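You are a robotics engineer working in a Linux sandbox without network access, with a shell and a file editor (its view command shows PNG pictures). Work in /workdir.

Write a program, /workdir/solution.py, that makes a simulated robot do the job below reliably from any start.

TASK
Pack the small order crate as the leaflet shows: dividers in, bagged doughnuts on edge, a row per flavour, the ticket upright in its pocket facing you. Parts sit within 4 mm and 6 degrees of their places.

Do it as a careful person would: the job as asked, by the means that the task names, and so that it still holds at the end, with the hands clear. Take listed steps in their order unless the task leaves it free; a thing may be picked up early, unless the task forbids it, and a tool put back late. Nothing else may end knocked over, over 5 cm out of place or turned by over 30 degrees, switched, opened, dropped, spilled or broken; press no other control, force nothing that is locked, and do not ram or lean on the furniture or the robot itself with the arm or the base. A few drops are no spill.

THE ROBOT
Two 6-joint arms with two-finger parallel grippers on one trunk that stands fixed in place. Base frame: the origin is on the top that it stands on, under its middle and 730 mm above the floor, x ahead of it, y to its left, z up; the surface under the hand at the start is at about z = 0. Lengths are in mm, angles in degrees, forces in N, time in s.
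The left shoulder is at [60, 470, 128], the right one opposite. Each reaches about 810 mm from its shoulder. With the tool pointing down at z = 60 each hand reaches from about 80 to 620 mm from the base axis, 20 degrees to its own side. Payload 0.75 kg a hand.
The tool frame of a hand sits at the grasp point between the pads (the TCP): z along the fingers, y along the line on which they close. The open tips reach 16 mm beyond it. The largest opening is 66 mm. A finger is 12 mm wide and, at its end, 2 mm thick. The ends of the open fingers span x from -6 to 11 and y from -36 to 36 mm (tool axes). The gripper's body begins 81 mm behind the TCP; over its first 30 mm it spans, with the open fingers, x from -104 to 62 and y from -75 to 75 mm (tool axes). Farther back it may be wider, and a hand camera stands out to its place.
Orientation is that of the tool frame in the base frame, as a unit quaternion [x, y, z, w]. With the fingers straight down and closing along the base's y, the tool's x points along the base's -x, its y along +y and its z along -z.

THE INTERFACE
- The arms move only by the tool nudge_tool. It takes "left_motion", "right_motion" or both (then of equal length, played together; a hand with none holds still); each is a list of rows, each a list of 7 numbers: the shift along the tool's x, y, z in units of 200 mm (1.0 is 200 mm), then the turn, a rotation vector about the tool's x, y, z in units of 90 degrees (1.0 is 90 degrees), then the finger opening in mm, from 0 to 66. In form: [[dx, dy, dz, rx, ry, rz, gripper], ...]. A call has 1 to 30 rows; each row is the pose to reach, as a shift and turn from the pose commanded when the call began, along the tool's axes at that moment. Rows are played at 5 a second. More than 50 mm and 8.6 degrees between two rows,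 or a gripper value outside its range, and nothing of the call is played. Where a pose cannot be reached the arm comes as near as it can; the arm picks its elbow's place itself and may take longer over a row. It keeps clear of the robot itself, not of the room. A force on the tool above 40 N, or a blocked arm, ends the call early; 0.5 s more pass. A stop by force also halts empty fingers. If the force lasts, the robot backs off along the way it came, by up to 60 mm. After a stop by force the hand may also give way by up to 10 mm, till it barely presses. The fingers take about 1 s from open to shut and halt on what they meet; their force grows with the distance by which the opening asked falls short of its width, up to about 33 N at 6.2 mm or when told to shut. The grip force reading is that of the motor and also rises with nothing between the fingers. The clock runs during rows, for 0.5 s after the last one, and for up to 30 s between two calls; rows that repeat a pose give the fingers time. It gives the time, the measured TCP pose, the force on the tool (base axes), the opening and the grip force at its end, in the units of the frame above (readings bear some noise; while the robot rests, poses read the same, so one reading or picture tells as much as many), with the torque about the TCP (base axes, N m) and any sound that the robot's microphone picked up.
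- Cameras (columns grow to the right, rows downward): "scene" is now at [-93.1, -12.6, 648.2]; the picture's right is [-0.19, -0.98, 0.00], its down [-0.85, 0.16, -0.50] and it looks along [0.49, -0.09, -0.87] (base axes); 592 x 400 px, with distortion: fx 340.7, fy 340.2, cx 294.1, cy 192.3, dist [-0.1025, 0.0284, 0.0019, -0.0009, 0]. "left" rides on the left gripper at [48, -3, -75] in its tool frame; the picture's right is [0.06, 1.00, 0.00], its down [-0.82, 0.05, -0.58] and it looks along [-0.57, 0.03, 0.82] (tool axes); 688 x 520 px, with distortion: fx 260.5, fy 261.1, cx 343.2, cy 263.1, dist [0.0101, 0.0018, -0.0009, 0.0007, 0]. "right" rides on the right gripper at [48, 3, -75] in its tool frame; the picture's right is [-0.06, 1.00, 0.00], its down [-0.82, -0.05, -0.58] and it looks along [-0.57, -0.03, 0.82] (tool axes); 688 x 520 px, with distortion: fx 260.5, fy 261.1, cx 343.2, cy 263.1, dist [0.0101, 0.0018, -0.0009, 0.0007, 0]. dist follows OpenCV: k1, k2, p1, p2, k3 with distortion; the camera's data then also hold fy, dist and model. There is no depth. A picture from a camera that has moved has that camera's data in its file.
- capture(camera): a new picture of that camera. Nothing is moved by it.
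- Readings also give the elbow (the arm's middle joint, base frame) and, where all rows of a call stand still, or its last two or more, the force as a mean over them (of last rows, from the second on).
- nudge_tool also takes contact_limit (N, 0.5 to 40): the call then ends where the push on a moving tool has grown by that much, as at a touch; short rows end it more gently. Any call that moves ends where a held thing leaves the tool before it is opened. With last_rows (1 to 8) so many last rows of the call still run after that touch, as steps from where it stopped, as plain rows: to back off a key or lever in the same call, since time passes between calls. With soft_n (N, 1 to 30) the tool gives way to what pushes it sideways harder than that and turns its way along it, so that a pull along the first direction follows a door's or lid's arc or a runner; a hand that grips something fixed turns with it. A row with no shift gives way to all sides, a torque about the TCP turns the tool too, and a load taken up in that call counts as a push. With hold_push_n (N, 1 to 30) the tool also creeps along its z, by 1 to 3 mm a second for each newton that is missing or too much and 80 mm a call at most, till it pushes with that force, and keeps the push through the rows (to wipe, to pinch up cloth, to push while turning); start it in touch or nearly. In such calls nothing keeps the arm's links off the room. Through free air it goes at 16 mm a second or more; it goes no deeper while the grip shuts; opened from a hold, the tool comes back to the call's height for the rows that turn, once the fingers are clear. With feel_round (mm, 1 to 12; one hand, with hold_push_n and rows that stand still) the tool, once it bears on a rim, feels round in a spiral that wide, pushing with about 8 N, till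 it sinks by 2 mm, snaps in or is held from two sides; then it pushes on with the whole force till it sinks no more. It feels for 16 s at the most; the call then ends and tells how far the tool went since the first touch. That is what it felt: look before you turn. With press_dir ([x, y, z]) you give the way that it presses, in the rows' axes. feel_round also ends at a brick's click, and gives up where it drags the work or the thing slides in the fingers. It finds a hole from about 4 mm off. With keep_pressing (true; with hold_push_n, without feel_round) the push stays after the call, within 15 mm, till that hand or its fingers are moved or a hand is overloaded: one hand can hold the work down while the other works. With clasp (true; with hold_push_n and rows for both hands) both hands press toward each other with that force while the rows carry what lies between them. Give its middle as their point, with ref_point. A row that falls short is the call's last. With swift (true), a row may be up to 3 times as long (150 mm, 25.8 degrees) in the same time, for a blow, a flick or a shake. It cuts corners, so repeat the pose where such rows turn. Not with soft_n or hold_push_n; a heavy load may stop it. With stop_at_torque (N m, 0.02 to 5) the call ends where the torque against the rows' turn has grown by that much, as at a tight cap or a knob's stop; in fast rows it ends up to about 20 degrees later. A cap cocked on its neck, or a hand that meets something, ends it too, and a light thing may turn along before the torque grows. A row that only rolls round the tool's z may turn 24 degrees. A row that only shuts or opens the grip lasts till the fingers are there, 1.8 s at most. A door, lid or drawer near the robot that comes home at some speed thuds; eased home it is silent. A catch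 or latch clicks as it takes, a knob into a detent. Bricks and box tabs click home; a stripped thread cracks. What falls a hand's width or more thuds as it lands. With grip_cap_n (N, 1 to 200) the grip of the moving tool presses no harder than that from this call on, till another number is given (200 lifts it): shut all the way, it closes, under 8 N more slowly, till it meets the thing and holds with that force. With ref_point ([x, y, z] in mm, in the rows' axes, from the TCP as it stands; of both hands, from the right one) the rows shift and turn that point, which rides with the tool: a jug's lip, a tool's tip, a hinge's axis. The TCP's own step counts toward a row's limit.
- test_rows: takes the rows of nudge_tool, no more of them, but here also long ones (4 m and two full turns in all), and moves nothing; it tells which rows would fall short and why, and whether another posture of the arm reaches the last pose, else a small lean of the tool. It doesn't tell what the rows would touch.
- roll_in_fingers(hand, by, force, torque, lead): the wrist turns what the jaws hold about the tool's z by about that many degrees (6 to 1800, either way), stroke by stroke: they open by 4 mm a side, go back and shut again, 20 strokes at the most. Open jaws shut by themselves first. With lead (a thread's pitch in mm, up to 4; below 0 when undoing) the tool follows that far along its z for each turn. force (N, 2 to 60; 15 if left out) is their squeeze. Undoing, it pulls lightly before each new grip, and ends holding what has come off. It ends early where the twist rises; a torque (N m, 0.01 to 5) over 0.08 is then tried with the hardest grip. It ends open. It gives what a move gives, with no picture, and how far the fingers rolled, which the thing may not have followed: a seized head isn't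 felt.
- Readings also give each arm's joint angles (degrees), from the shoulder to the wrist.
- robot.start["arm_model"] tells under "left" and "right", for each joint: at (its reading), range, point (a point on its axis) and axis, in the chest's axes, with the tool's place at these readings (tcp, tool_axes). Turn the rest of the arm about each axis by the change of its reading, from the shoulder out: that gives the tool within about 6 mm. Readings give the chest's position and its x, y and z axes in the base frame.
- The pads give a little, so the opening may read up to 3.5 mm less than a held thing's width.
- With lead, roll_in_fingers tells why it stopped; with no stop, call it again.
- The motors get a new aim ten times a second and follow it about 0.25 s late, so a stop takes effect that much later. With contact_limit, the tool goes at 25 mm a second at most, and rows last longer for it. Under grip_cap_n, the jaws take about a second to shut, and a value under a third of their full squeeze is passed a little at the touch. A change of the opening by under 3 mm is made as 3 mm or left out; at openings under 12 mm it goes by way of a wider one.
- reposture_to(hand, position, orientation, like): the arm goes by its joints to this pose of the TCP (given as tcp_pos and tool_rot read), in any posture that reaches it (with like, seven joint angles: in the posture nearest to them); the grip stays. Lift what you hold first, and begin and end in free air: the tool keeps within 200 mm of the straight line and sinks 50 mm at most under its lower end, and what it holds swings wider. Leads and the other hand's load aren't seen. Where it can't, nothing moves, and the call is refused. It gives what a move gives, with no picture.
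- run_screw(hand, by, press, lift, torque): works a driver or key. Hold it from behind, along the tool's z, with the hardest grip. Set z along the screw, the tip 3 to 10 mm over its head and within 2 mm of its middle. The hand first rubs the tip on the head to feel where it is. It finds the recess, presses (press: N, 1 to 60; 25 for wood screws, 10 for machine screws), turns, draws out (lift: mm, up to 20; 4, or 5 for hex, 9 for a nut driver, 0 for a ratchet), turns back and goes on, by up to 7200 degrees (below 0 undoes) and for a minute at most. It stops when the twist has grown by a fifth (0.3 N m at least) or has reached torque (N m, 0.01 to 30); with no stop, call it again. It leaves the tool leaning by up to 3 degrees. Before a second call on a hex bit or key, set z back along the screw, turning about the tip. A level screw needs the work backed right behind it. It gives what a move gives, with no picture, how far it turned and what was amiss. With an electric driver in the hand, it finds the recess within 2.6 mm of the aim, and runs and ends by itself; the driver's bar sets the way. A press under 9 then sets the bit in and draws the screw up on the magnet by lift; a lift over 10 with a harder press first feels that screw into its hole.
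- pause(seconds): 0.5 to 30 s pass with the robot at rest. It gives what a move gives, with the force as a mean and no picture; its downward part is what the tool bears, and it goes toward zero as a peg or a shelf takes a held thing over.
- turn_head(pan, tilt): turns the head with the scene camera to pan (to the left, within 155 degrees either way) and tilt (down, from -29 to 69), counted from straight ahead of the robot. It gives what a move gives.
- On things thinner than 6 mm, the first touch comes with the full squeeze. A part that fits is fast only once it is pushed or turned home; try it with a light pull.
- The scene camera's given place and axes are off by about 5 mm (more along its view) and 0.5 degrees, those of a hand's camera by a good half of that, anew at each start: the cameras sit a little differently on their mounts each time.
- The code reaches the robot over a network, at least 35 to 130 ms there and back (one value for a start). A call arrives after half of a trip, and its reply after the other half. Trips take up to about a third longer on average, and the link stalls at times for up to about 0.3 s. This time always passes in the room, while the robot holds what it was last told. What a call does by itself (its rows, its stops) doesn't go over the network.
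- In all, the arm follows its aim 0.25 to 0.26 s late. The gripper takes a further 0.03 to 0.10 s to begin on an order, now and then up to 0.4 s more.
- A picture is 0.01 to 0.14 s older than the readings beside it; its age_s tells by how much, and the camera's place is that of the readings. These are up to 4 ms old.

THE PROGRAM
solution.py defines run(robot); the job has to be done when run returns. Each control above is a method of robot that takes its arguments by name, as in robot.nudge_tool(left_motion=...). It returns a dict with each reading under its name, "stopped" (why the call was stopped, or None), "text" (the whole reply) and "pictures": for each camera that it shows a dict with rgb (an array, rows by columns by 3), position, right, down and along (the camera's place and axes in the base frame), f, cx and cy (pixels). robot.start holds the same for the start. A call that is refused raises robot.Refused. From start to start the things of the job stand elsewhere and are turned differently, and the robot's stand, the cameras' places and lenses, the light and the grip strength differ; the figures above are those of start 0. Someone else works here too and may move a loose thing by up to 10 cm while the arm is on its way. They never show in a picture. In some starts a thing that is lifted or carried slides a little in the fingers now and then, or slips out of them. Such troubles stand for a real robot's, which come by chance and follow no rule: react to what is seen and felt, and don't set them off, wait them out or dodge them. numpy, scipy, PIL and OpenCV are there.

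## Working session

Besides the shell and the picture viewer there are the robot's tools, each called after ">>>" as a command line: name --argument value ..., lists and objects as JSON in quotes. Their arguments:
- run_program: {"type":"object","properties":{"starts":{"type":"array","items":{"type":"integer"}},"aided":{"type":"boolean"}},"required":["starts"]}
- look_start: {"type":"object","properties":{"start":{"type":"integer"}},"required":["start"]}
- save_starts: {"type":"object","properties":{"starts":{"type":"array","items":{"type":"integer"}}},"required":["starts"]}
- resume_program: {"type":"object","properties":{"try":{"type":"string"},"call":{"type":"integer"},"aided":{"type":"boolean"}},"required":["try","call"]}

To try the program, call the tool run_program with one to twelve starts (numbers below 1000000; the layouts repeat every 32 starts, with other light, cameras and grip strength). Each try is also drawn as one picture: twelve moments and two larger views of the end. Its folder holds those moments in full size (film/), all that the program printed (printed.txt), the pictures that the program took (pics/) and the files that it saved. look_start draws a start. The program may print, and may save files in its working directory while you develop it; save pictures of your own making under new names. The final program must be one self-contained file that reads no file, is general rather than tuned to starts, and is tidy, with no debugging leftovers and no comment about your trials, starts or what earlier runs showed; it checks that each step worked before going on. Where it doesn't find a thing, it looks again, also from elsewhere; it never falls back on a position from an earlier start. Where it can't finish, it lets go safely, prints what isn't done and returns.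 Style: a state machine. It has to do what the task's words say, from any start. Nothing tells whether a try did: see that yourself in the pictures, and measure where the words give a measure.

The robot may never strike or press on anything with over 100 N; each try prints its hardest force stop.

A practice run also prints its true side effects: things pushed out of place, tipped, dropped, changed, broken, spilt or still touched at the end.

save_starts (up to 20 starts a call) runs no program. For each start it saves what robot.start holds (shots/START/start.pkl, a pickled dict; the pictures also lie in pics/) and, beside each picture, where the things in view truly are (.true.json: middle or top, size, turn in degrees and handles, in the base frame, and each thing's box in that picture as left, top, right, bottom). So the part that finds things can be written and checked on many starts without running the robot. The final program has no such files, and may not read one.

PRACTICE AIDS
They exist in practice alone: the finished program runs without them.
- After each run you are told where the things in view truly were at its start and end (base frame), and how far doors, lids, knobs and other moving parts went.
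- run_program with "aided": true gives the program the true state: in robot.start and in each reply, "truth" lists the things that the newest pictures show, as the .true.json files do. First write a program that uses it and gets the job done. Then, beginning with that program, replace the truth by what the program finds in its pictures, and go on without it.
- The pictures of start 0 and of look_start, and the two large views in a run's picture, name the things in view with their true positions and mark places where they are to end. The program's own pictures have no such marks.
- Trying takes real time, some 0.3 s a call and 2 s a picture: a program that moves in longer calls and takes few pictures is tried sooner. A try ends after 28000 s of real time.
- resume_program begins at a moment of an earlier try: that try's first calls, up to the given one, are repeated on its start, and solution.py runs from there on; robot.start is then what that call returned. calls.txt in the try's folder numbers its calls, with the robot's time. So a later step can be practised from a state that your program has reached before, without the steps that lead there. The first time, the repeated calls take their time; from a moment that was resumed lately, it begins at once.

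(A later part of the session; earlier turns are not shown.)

```bash
cd /workdir && wc -l parts/*.py && cat parts/p8*.py
```

```text
   102 parts/p1_geometry.py
   109 parts/p2_kinematics.py
   249 parts/p3_vision.py
   163 parts/p4_shapes.py
   211 parts/p5_search.py
   443 parts/p6_plan.py
   172 parts/p7_arm.py
   632 parts/p8_job.py
  2081 total
# ---------------------------------------------------------------------------- the job

HOME = np.array([0.0, -20, 95, 0, 75, 0])
TUCKED = np.array([-10.0, 90, 0, 100])
HEAD_TURNS = (((0, 60), (42, 58), (-42, 58)), ((15, 50), (70, 62), (-70, 62), (-15, 68)))
DITHER = ((0, 0), (0, 1.2), (0, -1.2), (1.2, 0), (-1.2, 0), (0, 2.4), (0, -2.4))
PATIENCE = 14       # troubles in a row before the job is given up
FAINT = 0.12        # a held part that shows less well is not where it is thought to be
MOST_PLANS = 100
MOST_SEATINGS = 3   # of one place


class Job:
    """The states of the job. Each is a method that returns the name of the next."""

    def __init__(self, robot):
        self.robot = robot
        self.balances = {camera: Balance() for camera in ("scene", *SIDES)}
        first = {side: View(side, robot.start["pictures"][side], self.balances[side]) for side in SIDES}
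        self.calibration = Calibration({side: inv(reading_of(robot.start, side)) @ first[side].stated for side in SIDES})
        self.arms = {side: Arm(robot, side, self.calibration) for side in SIDES}
        self.views, self.clutter, self.calibrated = [], None, False
        self.crate = Part(KINDS["crate"], None)
        self.parts, self.trays, self.holders = [], [], {}
        self.suspects, self.lost_at = [], None
        self.packed, self.askew, self.seatings, self.failures = [], set(), Counter(), []
        self.plan, self.grip, self.held_shape, self.seat = NO_PLAN, None, None, None
        self.plans = self.troubles = self.misses = 0

    # ------------------------------------------------------------------ what is known

    @property
    def arm(self):
        return self.arms[self.plan.side]

    @property
    def load(self):
        return NO_LOAD if self.grip is None else load_of(self.plan.part.kind, self.grip)

    def things(self, without=None):
        """The kind and the pose of the crate and of each part, loose or packed."""
        loose = [(part.kind, part.pose) for part in [self.crate] + self.parts if part is not without and part.pose is not None]
        return loose + [(place.kind, self.crate.pose @ place.pose) for place in self.packed]

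    def doughnuts(self):
        return [pose for kind, pose in self.things() if kind.name in FLAVOURS]

    def bodies(self, without=None):
        pieces = [(piece, pose) for kind, pose in self.things(without) for piece in kind.pieces]
        return pieces + [(TRAY, tray) for tray in self.trays] + list(self.holders.values())

    def planner(self, without=None):
        if without is None and self.grip is not None:
            without = self.plan.part
        return Planner(self.calibration, Room(self.clutter, self.bodies(without)), self.failures)

    def open_places(self):
        """The empty places of the first step of the leaflet that has any."""
        steps = ([place for place in step if place not in self.packed] for step in STEPS)
        return next((places for places in steps if places), [])

    def wanted(self, name):
        return sum(place.kind.name == name for place in PLACES if place not in self.packed)

    def missing(self):
        """The flavours of which fewer doughnuts are known than are wanted."""
        return [name for name in FLAVOURS if sum(part.kind.name == name for part in self.parts) < self.wanted(name)]

    def holding(self):
        kind = self.plan.part.kind
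        return kind.width / 2 - 0.7 < self.arm.width < kind.width + (6 if self.plan.hold.square else 25)

    def may_retry(self):
        """Whether to try the place again with the same grip; each miss pushes a doughnut up in the fingers."""
        return self.misses < (3 if self.plan.part.kind.name in FLAVOURS else len(DITHER))

    def distrust_hold(self, cost):
        self.failures.append((self.plan.side, self.plan.part.pose @ self.plan.hold.tool, cost))

    def lose_track(self, pose):
        """Forgets the doughnut of the plan, which is to be sought about this pose."""
        self.parts.remove(self.plan.part)
        self.lost_at = pose[:3, 3]
        self.suspects = [self.lost_at]

    # ------------------------------------------------------------------ seeing

    def look(self, camera):
        view = View(camera, self.robot.capture(camera=camera)["pictures"][camera], self.balances[camera])
        if self.grip is not None and camera == self.plan.side and self.plan.part.kind.name in FLAVOURS:
            bag = view.pixels(apply(inv(self.grip @ self.calibration.mount(camera)), 1.15 * BUN))
            view.maps["hand"] = np.maximum(view["robot"], filled(view.rgb.shape[:2], bag))
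        return self.calibration.correct(view)

    def see_fingers(self, view, opening):
        """Learns from the fingers how the camera sits on the hand."""
        expected = self.calibration.expect(lambda: inv(self.calibration.mount(view.camera)), spread(0.1, 0.1, 0.1, 0.02, 0.02, 0.02))
        found = fit(view, finger_shape(opening), *expected[:2])
        note(self, "fingers", view, found)
        if found.share > 0.4:
            self.calibration.learn(expected, found)

    def see_crate(self, view, least, rounds=3):
        """Learns from the crate; gives its pose as this view has it, or None if it does not show."""
        def model():
            return inv(self.calibration.camera(view)) @ self.calibration.crate()

        lever = carry(inv(model()))
        expected = self.calibration.expect(model, lever @ Calibration.UNMODELLED @ lever.T)
        dividers = [place.pose for place in STEPS[0] if place in self.packed and place is not self.plan.place]
        found = fit(view, divided(crate_shape, dividers), *expected[:2], divided(crate_outline, dividers), rounds)
        note(self, "crate", view, found, expected[0])
        if found.share < least:
            return None
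        self.calibration.learn(expected, found)
        self.crate.pose = self.calibration.crate()
        return self.calibration.correct(view).pose @ found.pose

    def follow_crate(self, view, least=0.38):
        """The pose of the crate, which may have been nudged, in a view of a hand."""
        for sigma, sigma_yaw, rounds, share in ((1.5, 0.6, 3, 0.55), (8, 4, 9, least)):
            self.calibration.loosen_crate(sigma, sigma_yaw)
            crate = self.see_crate(view, share, rounds)
            if crate is not None:
                return crate
        raise Trouble("the crate is not where it was")

    def follow_part(self, part, sigma, sigma_yaw):
        """Corrects, with the working hand's camera, the pose of a loose part."""
        view = self.look(self.plan.side)
        if part is self.crate:
            self.follow_crate(view, 0.33)
            return
        found = recognise(view, part.kind.loose_look, part.pose, on_table(sigma, sigma_yaw, along=4 if part.kind.name == "divider" else 1), 3)
        note(self, "part", view, found, part.pose)
        if found.score < (0.15 if part.fallen else 0.22):
            raise Trouble(f"the {part.kind.name} is not where it was")
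        part.pose = found.pose

    def follow_grip(self, view, play=(4, 6, 7)):
        """Corrects how the part sits in the fingers, given its `play` along, down and round; tells how well it shows."""
        kind, mount = self.plan.part.kind, self.calibration.mount(view.camera)
        if not self.holding():
            raise Trouble(f"the {kind.name} has left the fingers")
        guess, pinch = inv(self.grip @ mount), self.grip @ frame(PINCH)

        def fitted(swung, along, down, swing):
            doubt = carry(pinch) @ spread(along, 0.2, down, 0.3, swing, 0.3) @ carry(pinch).T
            return fit(view, self.held_shape, guess @ pinch @ turn(1, swung) @ inv(pinch), doubt, rounds=3)

        still = fitted(0, 0.7, 0.7, 0.4)
        slid = max((fitted(swung, *play) for swung in ((0,) if still.share > 0.2 else (0, -20, 20))), key=lambda f: f.score)
        moved_by = norm(apply(inv(guess) @ slid.pose, kind.body) - kind.body, axis=1).mean()
        found = slid if slid.score > still.score + 5 and moved_by > 1.7 + kind.width / 40 else still
        note(self, "held", view, found, guess, still, slid)
        if found.share > 0.2:
            self.grip = inv(mount @ found.pose)
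        return found.share

    def has_entered(self, depth):
        """Whether both ends of the held part are so far inside their place; one may have caught on the rim and swung."""
        place, kind = self.plan.place, self.plan.part.kind
        shows = self.follow_grip(self.look(self.plan.side)) > FAINT
        feet = apply(place.pose @ inv(self.seat) @ self.arm.tool @ inv(self.grip), kind.body[kind.body[:, 2] < 0])
        note(self, "feet", None, feet[::2, 2] - place.mouth)
        return shows and feet[:, 2].max() < place.mouth - depth

    def verify(self, views, places, slack):
        """Counts a part as loose again if it does not sit in its place, going by the view that shows it best."""
        crates = [self.follow_crate(view) for view in views]
        for place in places:
            seats = [crate @ place.pose for crate in crates]
            fits = [recognise(view, place.kind.packed_look, seat, on_table(3, 4), 3) for view, seat in zip(views, seats)]
            best = np.argmax([found.score for found in fits])
            miss = between(seats[best], fits[best].pose)
            note(self, "check", views[best], fits[best], seats[best], place)
            if fits[best].score < 0.08:
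                self.packed.remove(place)
                self.lost_at = seats[best][:3, 3]
                raise Trouble(f"{place.name} is not in its place")
            if not off_seat(place.kind, miss, slack):
                self.askew.discard(place)
            elif self.seatings[place] < MOST_SEATINGS:
                self.packed.remove(place)
                self.parts.append(Part(place.kind, fits[best].pose))
            else:
                self.askew.add(place)

    def look_around(self, thoroughly):
        """Takes new views of the table: with the head, and if need be with the hands too."""
        self.views = []
        for pan, tilt in HEAD_TURNS[0] + HEAD_TURNS[1] * thoroughly:
            self.robot.turn_head(pan=pan, tilt=tilt)
            self.views.append(self.look("scene"))
        if self.clutter is None:
            self.clutter = clutter_of(self.views, [])
        for side, waist, roll in product(SIDES * thoroughly, (0, 45, 90), (0, 160)):
            joints = np.r_[waist * -np.sign(SHOULDERS[side][1]), TUCKED, roll]
            if self.grip is None and self.planner().strain(side, joints) < 3:
                self.go(side, joints)
                self.views.append(self.look(side))

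    def spot_crate(self):
        """Finds the crate anew in the views."""
        before = self.crate.pose
        for view in self.views:
            pose = find_crate(view)
            if pose is not None:
                flipped = before is not None and abs(wrap(yaw_of(pose) - yaw_of(before))) > 90
                self.calibration.set_crate(pose @ turn(2, 180 * flipped), 12, 1.5)
                if self.see_crate(view, 0.25) is not None:
                    return
        raise Trouble("the crate is not in sight")

    def spot(self, count, apart, avoid, finder, *arguments):
        """The poses, `apart` from each other and from those to `avoid`, of what a finder finds in the views.

        The head's views come first; those of the hands only make up the count.
        """
        poses = []
        for from_head in (True, False):
            if from_head or len(poses) < count:
                fits = [found for view in self.views if (view.camera == "scene") == from_head for found in finder(view, *arguments)]
                poses += [found.pose for found in distinct(fits, apart) if all(gap(found.pose, other) > apart for other in poses + avoid)]
        return poses

    def spot_doughnuts(self, before, packed):
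        """Finds the doughnuts that stand where they stood `before`; one that seems new is only suspected."""
        self.suspects = []
        for flavour in FLAVOURS:
            for pose in self.spot(self.wanted(flavour), 35, packed, find_doughnuts, flavour):
                same = [old for old in before if old.kind.name == flavour and gap(old.pose, pose) < 18]
                if same or not before or flavour == "blueberry":
                    raised = any(covers(TRAY, tray, pose) for tray in self.trays)
                    self.parts += same[:1] or [Part(KINDS[flavour], upright(pose, 36 + TRAY[0, 2] * raised))]
                else:
                    self.suspects.append(pose[:3, 3])
        self.parts += [old for old in before if old.fallen and old not in self.parts]
        for view in self.views:
            if view.camera == "scene":
                mark_strays(view, self.doughnuts())
                self.suspects += [spot for spot in blobs(view, "stray", 35, 400, 9000) if self.clutter[tuple(cells_of(spot))] < 140]
        if self.lost_at is not None:
            self.suspects.sort(key=lambda spot: norm((spot - self.lost_at)[:2]))
            self.suspects.insert(sum(norm((spot - self.lost_at)[:2]) < 170 for spot in self.suspects), self.lost_at)
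        self.suspects = [found.pose[:3, 3] for found in distinct([Fit(frame(spot), None, -k, 0) for k, spot in enumerate(self.suspects)], 45)][:5]

    def map_table(self):
        """Finds the loose things in the views, and how high the rest may be."""
        self.views = [self.calibration.correct(view) for view in self.views]
        before, self.parts = self.parts, []
        packed = [self.crate.pose @ place.pose for place in self.packed]
        self.trays = self.spot(0, 160, [], find_trays, self.crate.pose)
        self.spot_doughnuts(before, packed)
        count = self.wanted("divider")
        for pose in self.spot(1, 100, [self.crate.pose], find_dividers, count)[:1] if count else []:
            self.parts += [Part(KINDS["divider"], pose @ shift(y=offset)) for offset in divider_offsets(count)]
            if count == 2:
                self.holders["divider"] = DIVIDER_HOLDER, pose
        others = packed + [part.pose for part in self.parts] + [pose for name, (_, pose) in self.holders.items() if name != "ticket"]
        for pose in self.spot(1, 42, others, find_tickets)[:1] if self.wanted("ticket") else []:
            self.parts.append(Part(KINDS["ticket"], pose @ turn(2, 180 * (yaw_of(pose) > 0))))
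            self.holders["ticket"] = TICKET_BLOCK, pose
        self.clutter = np.minimum(clutter_of(self.views, self.bodies()), self.clutter if before else np.inf)
        note(self, "map", None, None)

    # ------------------------------------------------------------------ moving

    def go(self, side, joints):
        """Moves an arm through the open, once the other is out of its way."""
< truncated lines 281-338 >
    def calibrate(self):
        """Each hand looks at its fingers and, from three sides, at the crate."""
        pocket = 0
        for side in self.nearest_first():
            sightings = 0
            for tilt, roll, opening in ((0, 0, 66), (14, 50, 41), (-14, -50, 54), (10, -25, 66), (-10, 25, 48)):
                if sightings < 3:
                    self.arms[side].opening = opening
                    view = self.view_crate(side, tilt, roll)
                    self.see_fingers(view, self.arms[side].width)
                    self.views.append(view)
                    crate = self.see_crate(view, 0.55, 9)
                    if crate is not None:
                        sightings += 1
                        pocket += sum(sign * shown(view, "blue", crate, (0, sign * 101, 71), (30, 1.5, 1)) for sign in (1, -1))
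            if sightings < 2:
                raise Trouble(f"the {side} camera does not make out the crate")
        note(self, "pocket", None, pocket)
        self.calibration.state[Calibration.CRATE][2] += 180 * (pocket < 0)
        self.crate.pose, self.calibrated = self.calibration.crate(), True
        self.map_table()
        return "choose"

    def choose(self):
        places = self.open_places()
        self.plans += 1
        if not places:
            return "inspect"
        if self.plans > MOST_PLANS:
            return "give_up"
        if self.grip is not None:
            return self.choose_for_held(places)
        if self.suspects and self.missing():
            return "examine"
        if not self.packed and abs(wrap(yaw_of(self.crate.pose) - POCKET_FAR)) > 15:
            tickets = [part for part in self.parts if part.kind.name == "ticket"]
            plan = self.planner(self.crate).turning(self.crate, tickets)
        else:
            plan = self.choose_part(places)
        note(self, "plan", None, plan)
        if plan.cost > HOPELESS:
            raise Trouble("no arm can make the next move")
        self.plan, self.misses = plan, 0
        return "approach"

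    def choose_part(self, places):
        """What lies loose in the crate comes first, then a fallen doughnut unless it is hard to get at."""
        kind, crate = places[0].kind, self.crate.pose
        parts = [part for part in self.parts if part.kind is kind or part.fallen and self.wanted(part.kind.name)]
        if not parts:
            raise Trouble(f"no {kind.name} is in sight")
        inside = [part for part in parts if covers(self.crate.kind.body, crate, part.pose)]
        parts = inside[:1] or parts
        places = [place for place in places if all(gap(part.pose, crate @ place.pose) > 45 for part in inside[1:])] or places
        plan = cheapest(self.planner(part).righting(part, next(place for place in PLACES if place.kind is part.kind), crate)
                        for part in parts if part.fallen)
        standing_parts = [part for part in parts if not part.fallen]
        if plan.cost > 4 * RELAY_COST and standing_parts:
            move = self.planner().next_move(standing_parts, places, crate)
            if move.cost > 6 * RELAY_COST and kind.name in FLAVOURS:
                move = cheapest([move, *(self.planner(part).freeing(part) for part in standing_parts)])
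            return move if move.cost < HOPELESS else plan
        return plan

    def choose_for_held(self, places):
        """Packs what is in the hand if it can; else it goes on to its stop, or back to where it stood."""
        planner, held = self.planner(), self.plan._replace(cost=0, hold=self.plan.hold._replace(tool=self.grip))
        plan = cheapest(planner.packing([held], place, self.crate.pose) for place in places if place.kind is held.part.kind)
        if plan.cost < HOPELESS and held.hold.square and self.may_retry():
            self.plan = plan._replace(hold=self.plan.hold)
            return "align"
        if self.plan.place:
            self.distrust_hold(4)
            self.plan = self.plan._replace(goal=held.part.pose, place=None)
        return "set_down"

    def examine(self):
        """Looks closely, from three sides, where a missing doughnut is suspected."""
        near = np.r_[self.suspects.pop(0)[:2], 50]
        side = min(SIDES, key=lambda side: abs(norm((near - SHOULDERS[side])[:2]) - 340))
        self.arms[side].opening = 66
        views = [self.view_of(side, near, 170, tilt, lean, (0, 30, -30)[self.troubles % 3]) for tilt, lean in ((25, 15), (0, -15), (-25, 15))]
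        fits = {flavour: find_fallen(views, flavour, near, self.doughnuts()) for flavour in self.missing()}
        flavour = max(fits, key=lambda name: fits[name].score)
        note(self, "examine", None, (views, flavour, near, self.doughnuts(), fits[flavour]))
        if fits[flavour].score > 0.2:
            self.parts.append(Part(KINDS[flavour], settled(fits[flavour].pose)))
        return "choose"

    def approach(self):
        """Looks at the part from above; plans anew if it is not as it was thought to be."""
        part, hold = self.plan.part, self.plan.hold
        before = part.pose
        self.arm.opening = part.kind.opening
        self.go_to(self.plan.side, self.above(part.pose @ hold.tool @ shift(z=-50), rise_of(part.kind, part.pose) - 40))
        self.follow_part(part, 7, 10)
        if gap(before, part.pose) > 15 or norm(between(before, part.pose)[3:]) > 12:
            return "choose"
        tools = [shift(z=height) @ part.pose @ hold.tool for height in (50, 25, -2)]
        if not all(within_limits(self.calibration.joints(self.plan.side, tool)) for tool in tools) or not self.arm.allows(tools):
            self.distrust_hold(HOPELESS)
            return "choose"
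        return hold.state

    def grasp(self):
        part, hold, arm = self.plan.part, self.plan.hold, self.arm
        tips = apply(part.pose @ hold.tool, [(PINCH[0], side * (part.kind.opening / 2 + 6), -4) for side in (-1, 1)])
        up = unit(Z - part.pose[2, 1] * part.pose[:3, 1])
        if self.planner(part).room.clearance(np.c_[tips, (6, 6)]) < 6:
            arm.opening = min(part.kind.opening, part.kind.width + 8)
        arm.glide(frame(25 * up) @ part.pose @ hold.tool @ shift(z=-25), 12)
        self.follow_part(part, 2, 3)
        arm.settle(frame((30 + 10 * (part is self.crate)) * up) @ part.pose @ hold.tool)
        if not arm.lower(part.pose @ hold.tool, 3):
            raise Trouble(f"the fingers landed on the {part.kind.name}")
        arm.rest()
        arm.grip(0, part.kind.force)
        note(self, "grasp", None, arm.width)
        if not self.holding():
            raise Trouble(f"the fingers missed the {part.kind.name}")
        self.grip = hold.tool @ moved(between(part.pose @ hold.tool, arm.tool) * ([1, 0, 1, 0, 1, 0] if hold.square else 1))
        self.held_shape = part.kind.held_shape
        if part.kind.name in FLAVOURS and hold.square:
            view = self.look(arm.side)
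            note(self, "reference", view, None, inv(self.grip @ self.calibration.mount(arm.side)))
            self.held_shape = tailored(view, self.held_shape, inv(self.grip @ self.calibration.mount(arm.side)))
        elif part.kind.name in ("divider", "ticket") and self.follow_grip(self.look(arm.side), (6, 0.7, 0.4)) < 0.3:
            self.grip = None
            raise Trouble(f"the {part.kind.name} does not sit in the fingers as it should")
        self.withdraw(rise_of(part.kind, part.pose))
        return "align" if self.plan.place else "set_down"

    def scoop(self):
        """Tips a flat doughnut up: one finger presses on its far half and goes on, till the other has it from below."""
        part, hold, arm = self.plan.part, self.plan.hold, self.arm
        arm.opening = OPENINGS[hold.state]
        arm.glide(shift(z=35) @ part.pose @ hold.tool, 12)
        self.follow_part(part, 2, 3)
        self.distrust_hold(1)
        start = part.pose @ hold.tool
        arm.settle(start)
        arm.stroke(stroke_of(part, hold), 4, 4)
        note(self, "stroke", None, change_of(inv(start) @ arm.tool))
        lifted = shift(z=25) @ arm.tool
        for _ in range(2):
            with suppress(Stopped):    # the doughnut may turn in the fingers, which feels like losing it
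                arm.grip(0, 6)
                note(self, "scoop", None, arm.width)
                arm.glide(lifted, 3, free=False)
        if self.holding():
            self.grip = scooped(hold, arm.width)
        else:
            arm.grip(66)
            self.lose_track(part.pose)
        self.withdraw(rise_of(part.kind, part.pose) - 25)
        return "choose" if self.grip is None else "set_down"

    def drag(self):
        """Slides a doughnut along with the fingertips."""
        part, hold, arm = self.plan.part, self.plan.hold, self.arm
        arm.opening = OPENINGS[hold.state]
        arm.glide(shift(z=35) @ part.pose @ hold.tool, 12)
        self.distrust_hold(2)
        arm.settle(part.pose @ hold.tool)
        arm.stroke((self.plan.goal - part.pose)[:3, 3], 5)
        arm.rest()
        self.withdraw(rise_of(part.kind, part.pose))
        self.lose_track(self.plan.goal)
        return "choose"

    def set_down(self):
        part, goal, arm = self.plan.part, self.plan.goal, self.arm
        self.go_to(arm.side, self.above(goal @ self.grip, rise_of(part.kind, goal)))
        if not self.holding():
            raise Trouble(f"the {part.kind.name} has left the fingers")
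        if self.plan.hold.state == "scoop":
            self.grip = scooped(self.plan.hold, arm.width)
        elif part is not self.crate and self.plan.hold.square:
            self.follow_grip(self.look(arm.side))
        note(self, "carried", None, None)
        arm.glide(shift(z=25) @ goal @ self.grip, 10)
        arm.lower(shift(z=-1) @ goal @ self.grip, 4)
        arm.rest()
        righted, part.pose = part.fallen, levelled(arm.tool @ inv(self.grip), goal)
        arm.grip(66 if righted else part.kind.opening)
        self.grip = None
        self.withdraw(rise_of(part.kind, goal), unit(Z - righted * arm.tool[:3, 2]))
        if righted:
            self.lose_track(part.pose)
        if part is self.crate:
            self.calibration.set_crate(part.pose, 5, 3)
            self.follow_crate(self.view_crate(arm.side))
        return "choose"

    def align(self):
        """Brings the part over its place, and sees how the two lie to each other."""
        place, arm, kind = self.plan.place, self.arm, self.plan.part.kind
        seat = min((place.pose @ side for side in kind.turns), key=lambda pose: abs(between(self.plan.goal, self.crate.pose @ pose)[5]))
        aside, over = (shift(z=rise_of(kind, seat)) @ self.crate.pose @ step @ seat @ self.grip for step in (place.aside, SAME))
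        self.go_to(arm.side, aside if self.planner().strain_at(arm.side, aside, self.load) < 5 else over)
        view = self.look(arm.side)
        self.seat = self.follow_crate(view) @ seat
        if self.follow_grip(view) < FAINT and self.misses:
            self.misses = len(DITHER)
            return "choose"
        if not arm.allows([self.seat @ shift(z=height) @ self.grip for height in (50, 25, -2)]):
            self.distrust_hold(HOPELESS)
            self.misses = len(DITHER)
            return "choose"
        return "insert"

    def insert(self):
        place, arm, kind = self.plan.place, self.arm, self.plan.part.kind
        depth = place.mouth - place.pose[2, 3] - kind.body[:, 2].min()
        seat = self.seat @ shift(*DITHER[self.misses])

        def tool(height):
            return seat @ shift(z=height) @ self.grip

        for _ in range(3):
            arm.settle(tool(depth + 7))
            miss = change_of(inv(seat @ shift(z=depth + 7)) @ arm.tool @ inv(self.grip))
            if abs(miss[1]) < 0.7 and abs(miss[0]) < 1.5:
                break
        note(self, "hover", None, miss)
        entered = arm.lower(tool(depth - 12), 5) and self.has_entered(6)
        note(self, "entered", None, entered)
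        seated = entered and (arm.lower(tool(0), 1.5) or arm.tool[2, 3] - tool(0)[2, 3] < 4)
        note(self, "seated", None, seated)
        arm.rest()
        if not self.holding():
            raise Trouble(f"the {kind.name} has left the fingers")
        if not seated:
            arm.glide(tool(depth + 20), 5, free=False)
            self.misses += 1
            return "align" if self.may_retry() else "choose"
        arm.grip(max(kind.width + 6, 14))
        self.parts.remove(self.plan.part)
        self.packed.append(place)
        self.seatings[place] += 1
        self.grip = None
        self.withdraw(75)
        return "check"

    def check(self):
        self.verify([self.look(self.plan.side)], [self.plan.place], 3.0)
        self.troubles = 0
        return "choose"

    def inspect(self):
        """Looks the whole crate over once more."""
        side = self.nearest_first()[0]
        self.arms[side].opening = 66
        self.verify([self.view_crate(side, tilt, roll) for tilt, roll in ((10, 35), (-10, -35))], PLACES, 3.4)
        return "choose" if self.open_places() else "finish"

    def recover(self):
        """Frees the working hand from whatever it is among."""
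        if self.plan.side:
            arm = self.arm
            arm.rest()
            dropped = self.grip is not None and not self.holding()
            if self.grip is None:
                self.distrust_hold(4)
            if dropped:
                self.grip = None
            if self.grip is None and self.plan.part in self.parts and self.plan.part.kind.name in FLAVOURS:
                self.lose_track(arm.tool if dropped else self.plan.part.pose)
            if self.grip is None and arm.opening == 0:
                arm.grip(self.plan.part.kind.opening)
            if arm.tool[2, 3] < 150:
                self.withdraw(max(170 - arm.tool[2, 3], 40))
            if self.grip is None:
                self.plan = NO_PLAN
        return "survey" if self.troubles <= PATIENCE else "give_up"

    def give_up(self):
        """Puts back what is in the hand."""
        if self.grip is not None:
            if self.plan.place:
                self.plan = self.plan._replace(goal=self.plan.part.pose, place=None)
            self.set_down()
        return "finish"

    def finish(self):
        if self.clutter is not None:
            self.go(SIDES[0], HOME)
        return "report"

    def report(self):
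        missing = [place.name for place in PLACES if place not in self.packed or place in self.askew]
        print(f"Not done: {', '.join(missing)}." if missing else "The crate is packed.")


def run(robot):
    job, state = Job(robot), "start"
    while state:
        try:
            state = getattr(job, state)()
        except (Trouble, robot.Refused) as trouble:
            note(job, "TROUBLE", None, f"{state}: {trouble}")
            print(f"Trouble in the state {state}: {trouble}.")
            job.troubles += 1
            state = "recover" if job.troubles <= PATIENCE + 3 else "report"
```

```bash
cd /workdir && sed -n 228,295p parts/p8*.py && cat parts/p7*.py
```

```text
        """Finds the doughnuts that stand where they stood `before`; one that seems new is only suspected."""
        self.suspects = []
        for flavour in FLAVOURS:
            for pose in self.spot(self.wanted(flavour), 35, packed, find_doughnuts, flavour):
                same = [old for old in before if old.kind.name == flavour and gap(old.pose, pose) < 18]
                if same or not before or flavour == "blueberry":
                    raised = any(covers(TRAY, tray, pose) for tray in self.trays)
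                    self.parts += same[:1] or [Part(KINDS[flavour], upright(pose, 36 + TRAY[0, 2] * raised))]
                else:
                    self.suspects.append(pose[:3, 3])
        self.parts += [old for old in before if old.fallen and old not in self.parts]
        for view in self.views:
            if view.camera == "scene":
                mark_strays(view, self.doughnuts())
                self.suspects += [spot for spot in blobs(view, "stray", 35, 400, 9000) if self.clutter[tuple(cells_of(spot))] < 140]
        if self.lost_at is not None:
            self.suspects.sort(key=lambda spot: norm((spot - self.lost_at)[:2]))
            self.suspects.insert(sum(norm((spot - self.lost_at)[:2]) < 170 for spot in self.suspects), self.lost_at)
        self.suspects = [found.pose[:3, 3] for found in distinct([Fit(frame(spot), None, -k, 0) for k, spot in enumerate(self.suspects)], 45)][:5]

    def map_table(self):
        """Finds the loose things in the views, and how high the rest may be."""
        self.views = [self.calibration.correct(view) for view in self.views]
        before, self.parts = self.parts, []
        packed = [self.crate.pose @ place.pose for place in self.packed]
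        self.trays = self.spot(0, 160, [], find_trays, self.crate.pose)
        self.spot_doughnuts(before, packed)
        count = self.wanted("divider")
        for pose in self.spot(1, 100, [self.crate.pose], find_dividers, count)[:1] if count else []:
            self.parts += [Part(KINDS["divider"], pose @ shift(y=offset)) for offset in divider_offsets(count)]
            if count == 2:
                self.holders["divider"] = DIVIDER_HOLDER, pose
        others = packed + [part.pose for part in self.parts] + [pose for name, (_, pose) in self.holders.items() if name != "ticket"]
        for pose in self.spot(1, 42, others, find_tickets)[:1] if self.wanted("ticket") else []:
            self.parts.append(Part(KINDS["ticket"], pose @ turn(2, 180 * (yaw_of(pose) > 0))))
            self.holders["ticket"] = TICKET_BLOCK, pose
        self.clutter = np.minimum(clutter_of(self.views, self.bodies()), self.clutter if before else np.inf)
        note(self, "map", None, None)

    # ------------------------------------------------------------------ moving

    def go(self, side, joints):
        """Moves an arm through the open, once the other is out of its way."""
        for arm, end in [(other, HOME) for other in self.arms.values() if other.side != side] + [(self.arms[side], joints)]:
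            if abs(arm.goal - end).max() > 0.5:
                arm.travel(self.planner().route(arm.side, arm.goal, end, self.load if arm.side == self.plan.side else NO_LOAD))

    def go_to(self, side, tool):
        self.go(side, self.calibration.joints(side, tool))

    def above(self, tool, rise):
        high = self.planner().above(self.plan.side, tool, rise, self.load)[1]
        if high is None:
            raise Trouble("the place is out of reach")
        return high

    def withdraw(self, rise, way=Z):
        """Goes straight out from between things, then on to the height for carrying."""
        start = frame(35 * way) @ self.calibration.tool(self.plan.side, self.arm.goal)
        self.arm.glide(start, 5, free=False)
        high = self.planner().above(self.plan.side, start, rise - 35 * way[2], self.load)[1]
        self.arm.glide(shift(z=rise - 35 * way[2]) @ start if high is None else high, 12)

    def view_of(self, side, middle, distance, tilt, lean, roll):
        """Takes a view of a point with a hand that is, as far as it can be, tilted across its arm and leant along it.

        Close to the arm's foot the hand is turned round, to look back at the point from farther out.
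        """
# ---------------------------------------------------------------------------- moving an arm

class Trouble(Exception):
    """A step did not go as it should."""


class Stopped(Trouble):
    """A move ended early."""


class Arm:
    """Moves one arm through joint angles, with commands that lead by what the soft joints lag."""
    ROW = np.array([200.0, 200, 200, 90, 90, 90])

    def __init__(self, robot, side, calibration):
        self.robot, self.side, self.calibration = robot, side, calibration
        self.reply, self.command, self.guessing = robot.start, None, False
        self.opening = float(np.clip(self.width, 0, 66))
        self.goal = self.joints
        self.heading = np.zeros(6, int)
        self.farthest = self.goal
        self.trim = np.zeros((3, 6))

    @property
    def joints(self):
        return joints_at(self.side, reading_of(self.reply, self.side))

    @property
    def tool(self):
        return self.calibration.tool(self.side, self.joints)

    @property
    def width(self):
        return self.reply[f"{self.side}_grip_width"]

    def lag(self, joints, heading):
        """How far the joints come to rest from their command, by the way in which they last moved."""
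        shoulder, *others = links(self.side, joints)
        radii = [(link[:2, 3] - shoulder[:2, 3]) @ (shoulder[1, 1], -shoulder[0, 1]) for link in others]
        lever = np.dot(radii, (0.5, 0.6, 0.4)) / 500
        up = np.array([-0.17, -0.8 + 0.95 * lever, -0.05, -0.22, -0.2, -0.27]) + self.trim[1]
        down = np.array([0.22, 0.65 + 1.6 * lever, 0.85, 0.22, 0.35, 0.27]) + self.trim[-1]
        return (up + down) / 2 + heading * (up - down) / 2

    def take_command(self):
        """Makes the commanded pose known, which it is not at first or after a stop; close to the robot it is guessed."""
        self.goal = self.farthest = self.joints
        self.heading[:] = 0
        self.command = tool_at(self.side, self.goal - self.lag(self.goal, 0))
        try:
            self.reply = self.robot.reposture_to(hand=self.side, position=self.command[:3, 3].tolist(),
                                                 orientation=Rotation.from_matrix(self.command[:3, :3]).as_quat().tolist(),
                                                 like=list(self.reply[f"{self.side}_joint angles"]))
            self.guessing = False
        except self.robot.Refused:
            self.command, self.guessing = tool_at(self.side, self.goal), True

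    def rows(self, poses):
        return [[*(between(self.command, pose) / self.ROW).tolist(), self.opening] for pose in poses]

    def send(self, poses, **options):
        """Plays commanded poses, in as many rows and calls as they need."""
        steps = []
        for start, end in zip([self.command] + poses, poses):
            change = between(start, end)
            count = int(max(norm(change[:3]) / 48, norm(change[3:]) / 8.3)) + 1
            steps += [start @ moved(change * (k + 1) / count) for k in range(count)]
        for first in range(0, len(steps), 30):
            batch = steps[first:first + 30]
            rows, self.command = self.rows(batch), None
            self.play(rows, **options)
            self.command = batch[-1]

    def play(self, rows, **options):
        self.reply = self.robot.nudge_tool(**{f"{self.side}_motion": rows}, **options)
        reasons = [f"{key}: {value}" for key, value in self.reply.items() if value and (key == "stopped" or "reach" in key or "short" in key)]
        if reasons:
            raise Stopped(f"the {self.side} arm was stopped ({'; '.join(reasons)})")

    def lead(self, path):
        """The commanded poses for these joint angles, and how far each joint runs one way at their end."""
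        if self.command is None:
            self.take_command()
        poses, runs = [], np.zeros(6)
        for joints in np.clip(path, JOINT_LOW, JOINT_HIGH):
            onward = (joints - self.farthest) * self.heading > 0
            turning = ~onward & (abs(joints - self.farthest) > 0.06)
            self.heading = np.where(turning, np.sign(joints - self.farthest), self.heading).astype(int)
            self.farthest = np.where(onward | turning, joints, self.farthest)
            runs = np.where(turning, 0, runs) + abs(joints - self.goal)
            self.goal = joints
            poses.append(tool_at(self.side, joints - self.lag(joints, self.heading * (runs > 0.06))))
        return poses, runs

    def follow(self, path, free=True, **options):
        """Goes through these joint angles; in `free` air the miss at the end corrects the lag."""
        poses, runs = self.lead(path)
        self.send(poses, **options)
        if free:
            self.trim[self.heading, np.arange(6)] += 0.3 * np.clip(self.joints - self.goal, -0.5, 0.5) * (runs > 0.5)

    def travel(self, postures, pace=1.0):
        """Goes through postures with a soft start and end."""
        if self.command is None or self.guessing:
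            self.take_command()
        postures = np.array([self.goal, *postures])
        lengths = np.r_[0, np.cumsum([np.linalg.norm((b - a) / [3.5, 4, 5, 8, 6, 7]) + 1e-6 for a, b in zip(postures, postures[1:])])]
        count = int(lengths[-1] / pace) + 5
        speeds = np.minimum(1, np.minimum(np.arange(1, count + 1) / 3, (np.arange(count, 0, -1) / 4) ** 2))
        marks = np.cumsum(speeds) / speeds.sum() * lengths[-1]
        self.follow(np.array([np.interp(marks, lengths, angles) for angles in postures.T]).T)

    def glide(self, tool, pace=6.0, **options):
        """Goes in a straight line, `pace` mm to the row."""
        if self.command is None:
            self.take_command()
        start = self.calibration.tool(self.side, self.goal)
        change = between(start, tool)
        count = int(max(norm(change[:3]), 4 * norm(change[3:])) / pace) + 1
        shares = np.r_[np.arange(1, count), count - 0.35, count] / count
        self.follow([self.calibration.joints(self.side, start @ moved(change * share)) for share in shares], **options)

    def settle(self, tool, rise=14.0):
        """Comes down onto a pose with every joint moving as it will in going on down."""
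        goal = self.calibration.joints(self.side, tool)
        down = goal - self.calibration.joints(self.side, shift(z=rise) @ tool)
        way = np.where(down < -0.05, -1, 1) * np.maximum(abs(down), 0.7)
        self.travel([goal - way], 0.5)
        self.follow([goal - way * share for share in (0.75, 0.5, 0.25, 0.08, 0)])

    def lower(self, tool, slack):
        """Goes down to a pose, pressing lightly if need be; tells whether it came within `slack` of it."""
        for press in (1, 5, 9):
            with suppress(Stopped):
                self.glide(shift(z=-press) @ tool, 4, free=False, contact_limit=12)
            if self.tool[2, 3] - tool[2, 3] < slack:
                return True
        return False

    def stroke(self, way, push, narrowing=0):
        """Presses down on what is under the fingers and goes this way along the table; half way, the fingers narrow."""
        start = self.calibration.tool(self.side, self.goal)
        shares = np.r_[np.zeros(6), np.linspace(0, 0.5, 9), np.linspace(0.5, 1, 9), np.ones(6)]
        poses = self.lead([self.calibration.joints(self.side, frame(way * share) @ start) for share in shares])[0]
        rows = self.rows(poses[:15])
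        self.opening -= narrowing
        rows, down, self.command = rows + self.rows(poses[15:]), -self.command[2, :3], None
        with suppress(Stopped):
            self.play(rows, hold_push_n=push, press_dir=down.tolist(), grip_cap_n=6)

    def allows(self, tools):
        """Whether the robot itself would go through these poses."""
        commands = [tool_at(self.side, joints - self.lag(joints, 0)) for joints in (self.calibration.joints(self.side, tool) for tool in tools)]
        reply = self.robot.test_rows(**{f"{self.side}_motion": self.rows(commands)})
        return not any("short" in key for key in reply)

    def rest(self):
        """Stops pushing on whatever the hand touches."""
        if self.command is None:
            self.take_command()
        self.goal = self.farthest = self.joints
        self.heading[:] = 0
        self.follow([self.goal], free=False)

    def grip(self, opening, force=200):
        if self.command is None:
            self.take_command()
        self.opening = float(opening)
        self.send([self.command] * 2, grip_cap_n=force)
        return self.width
```

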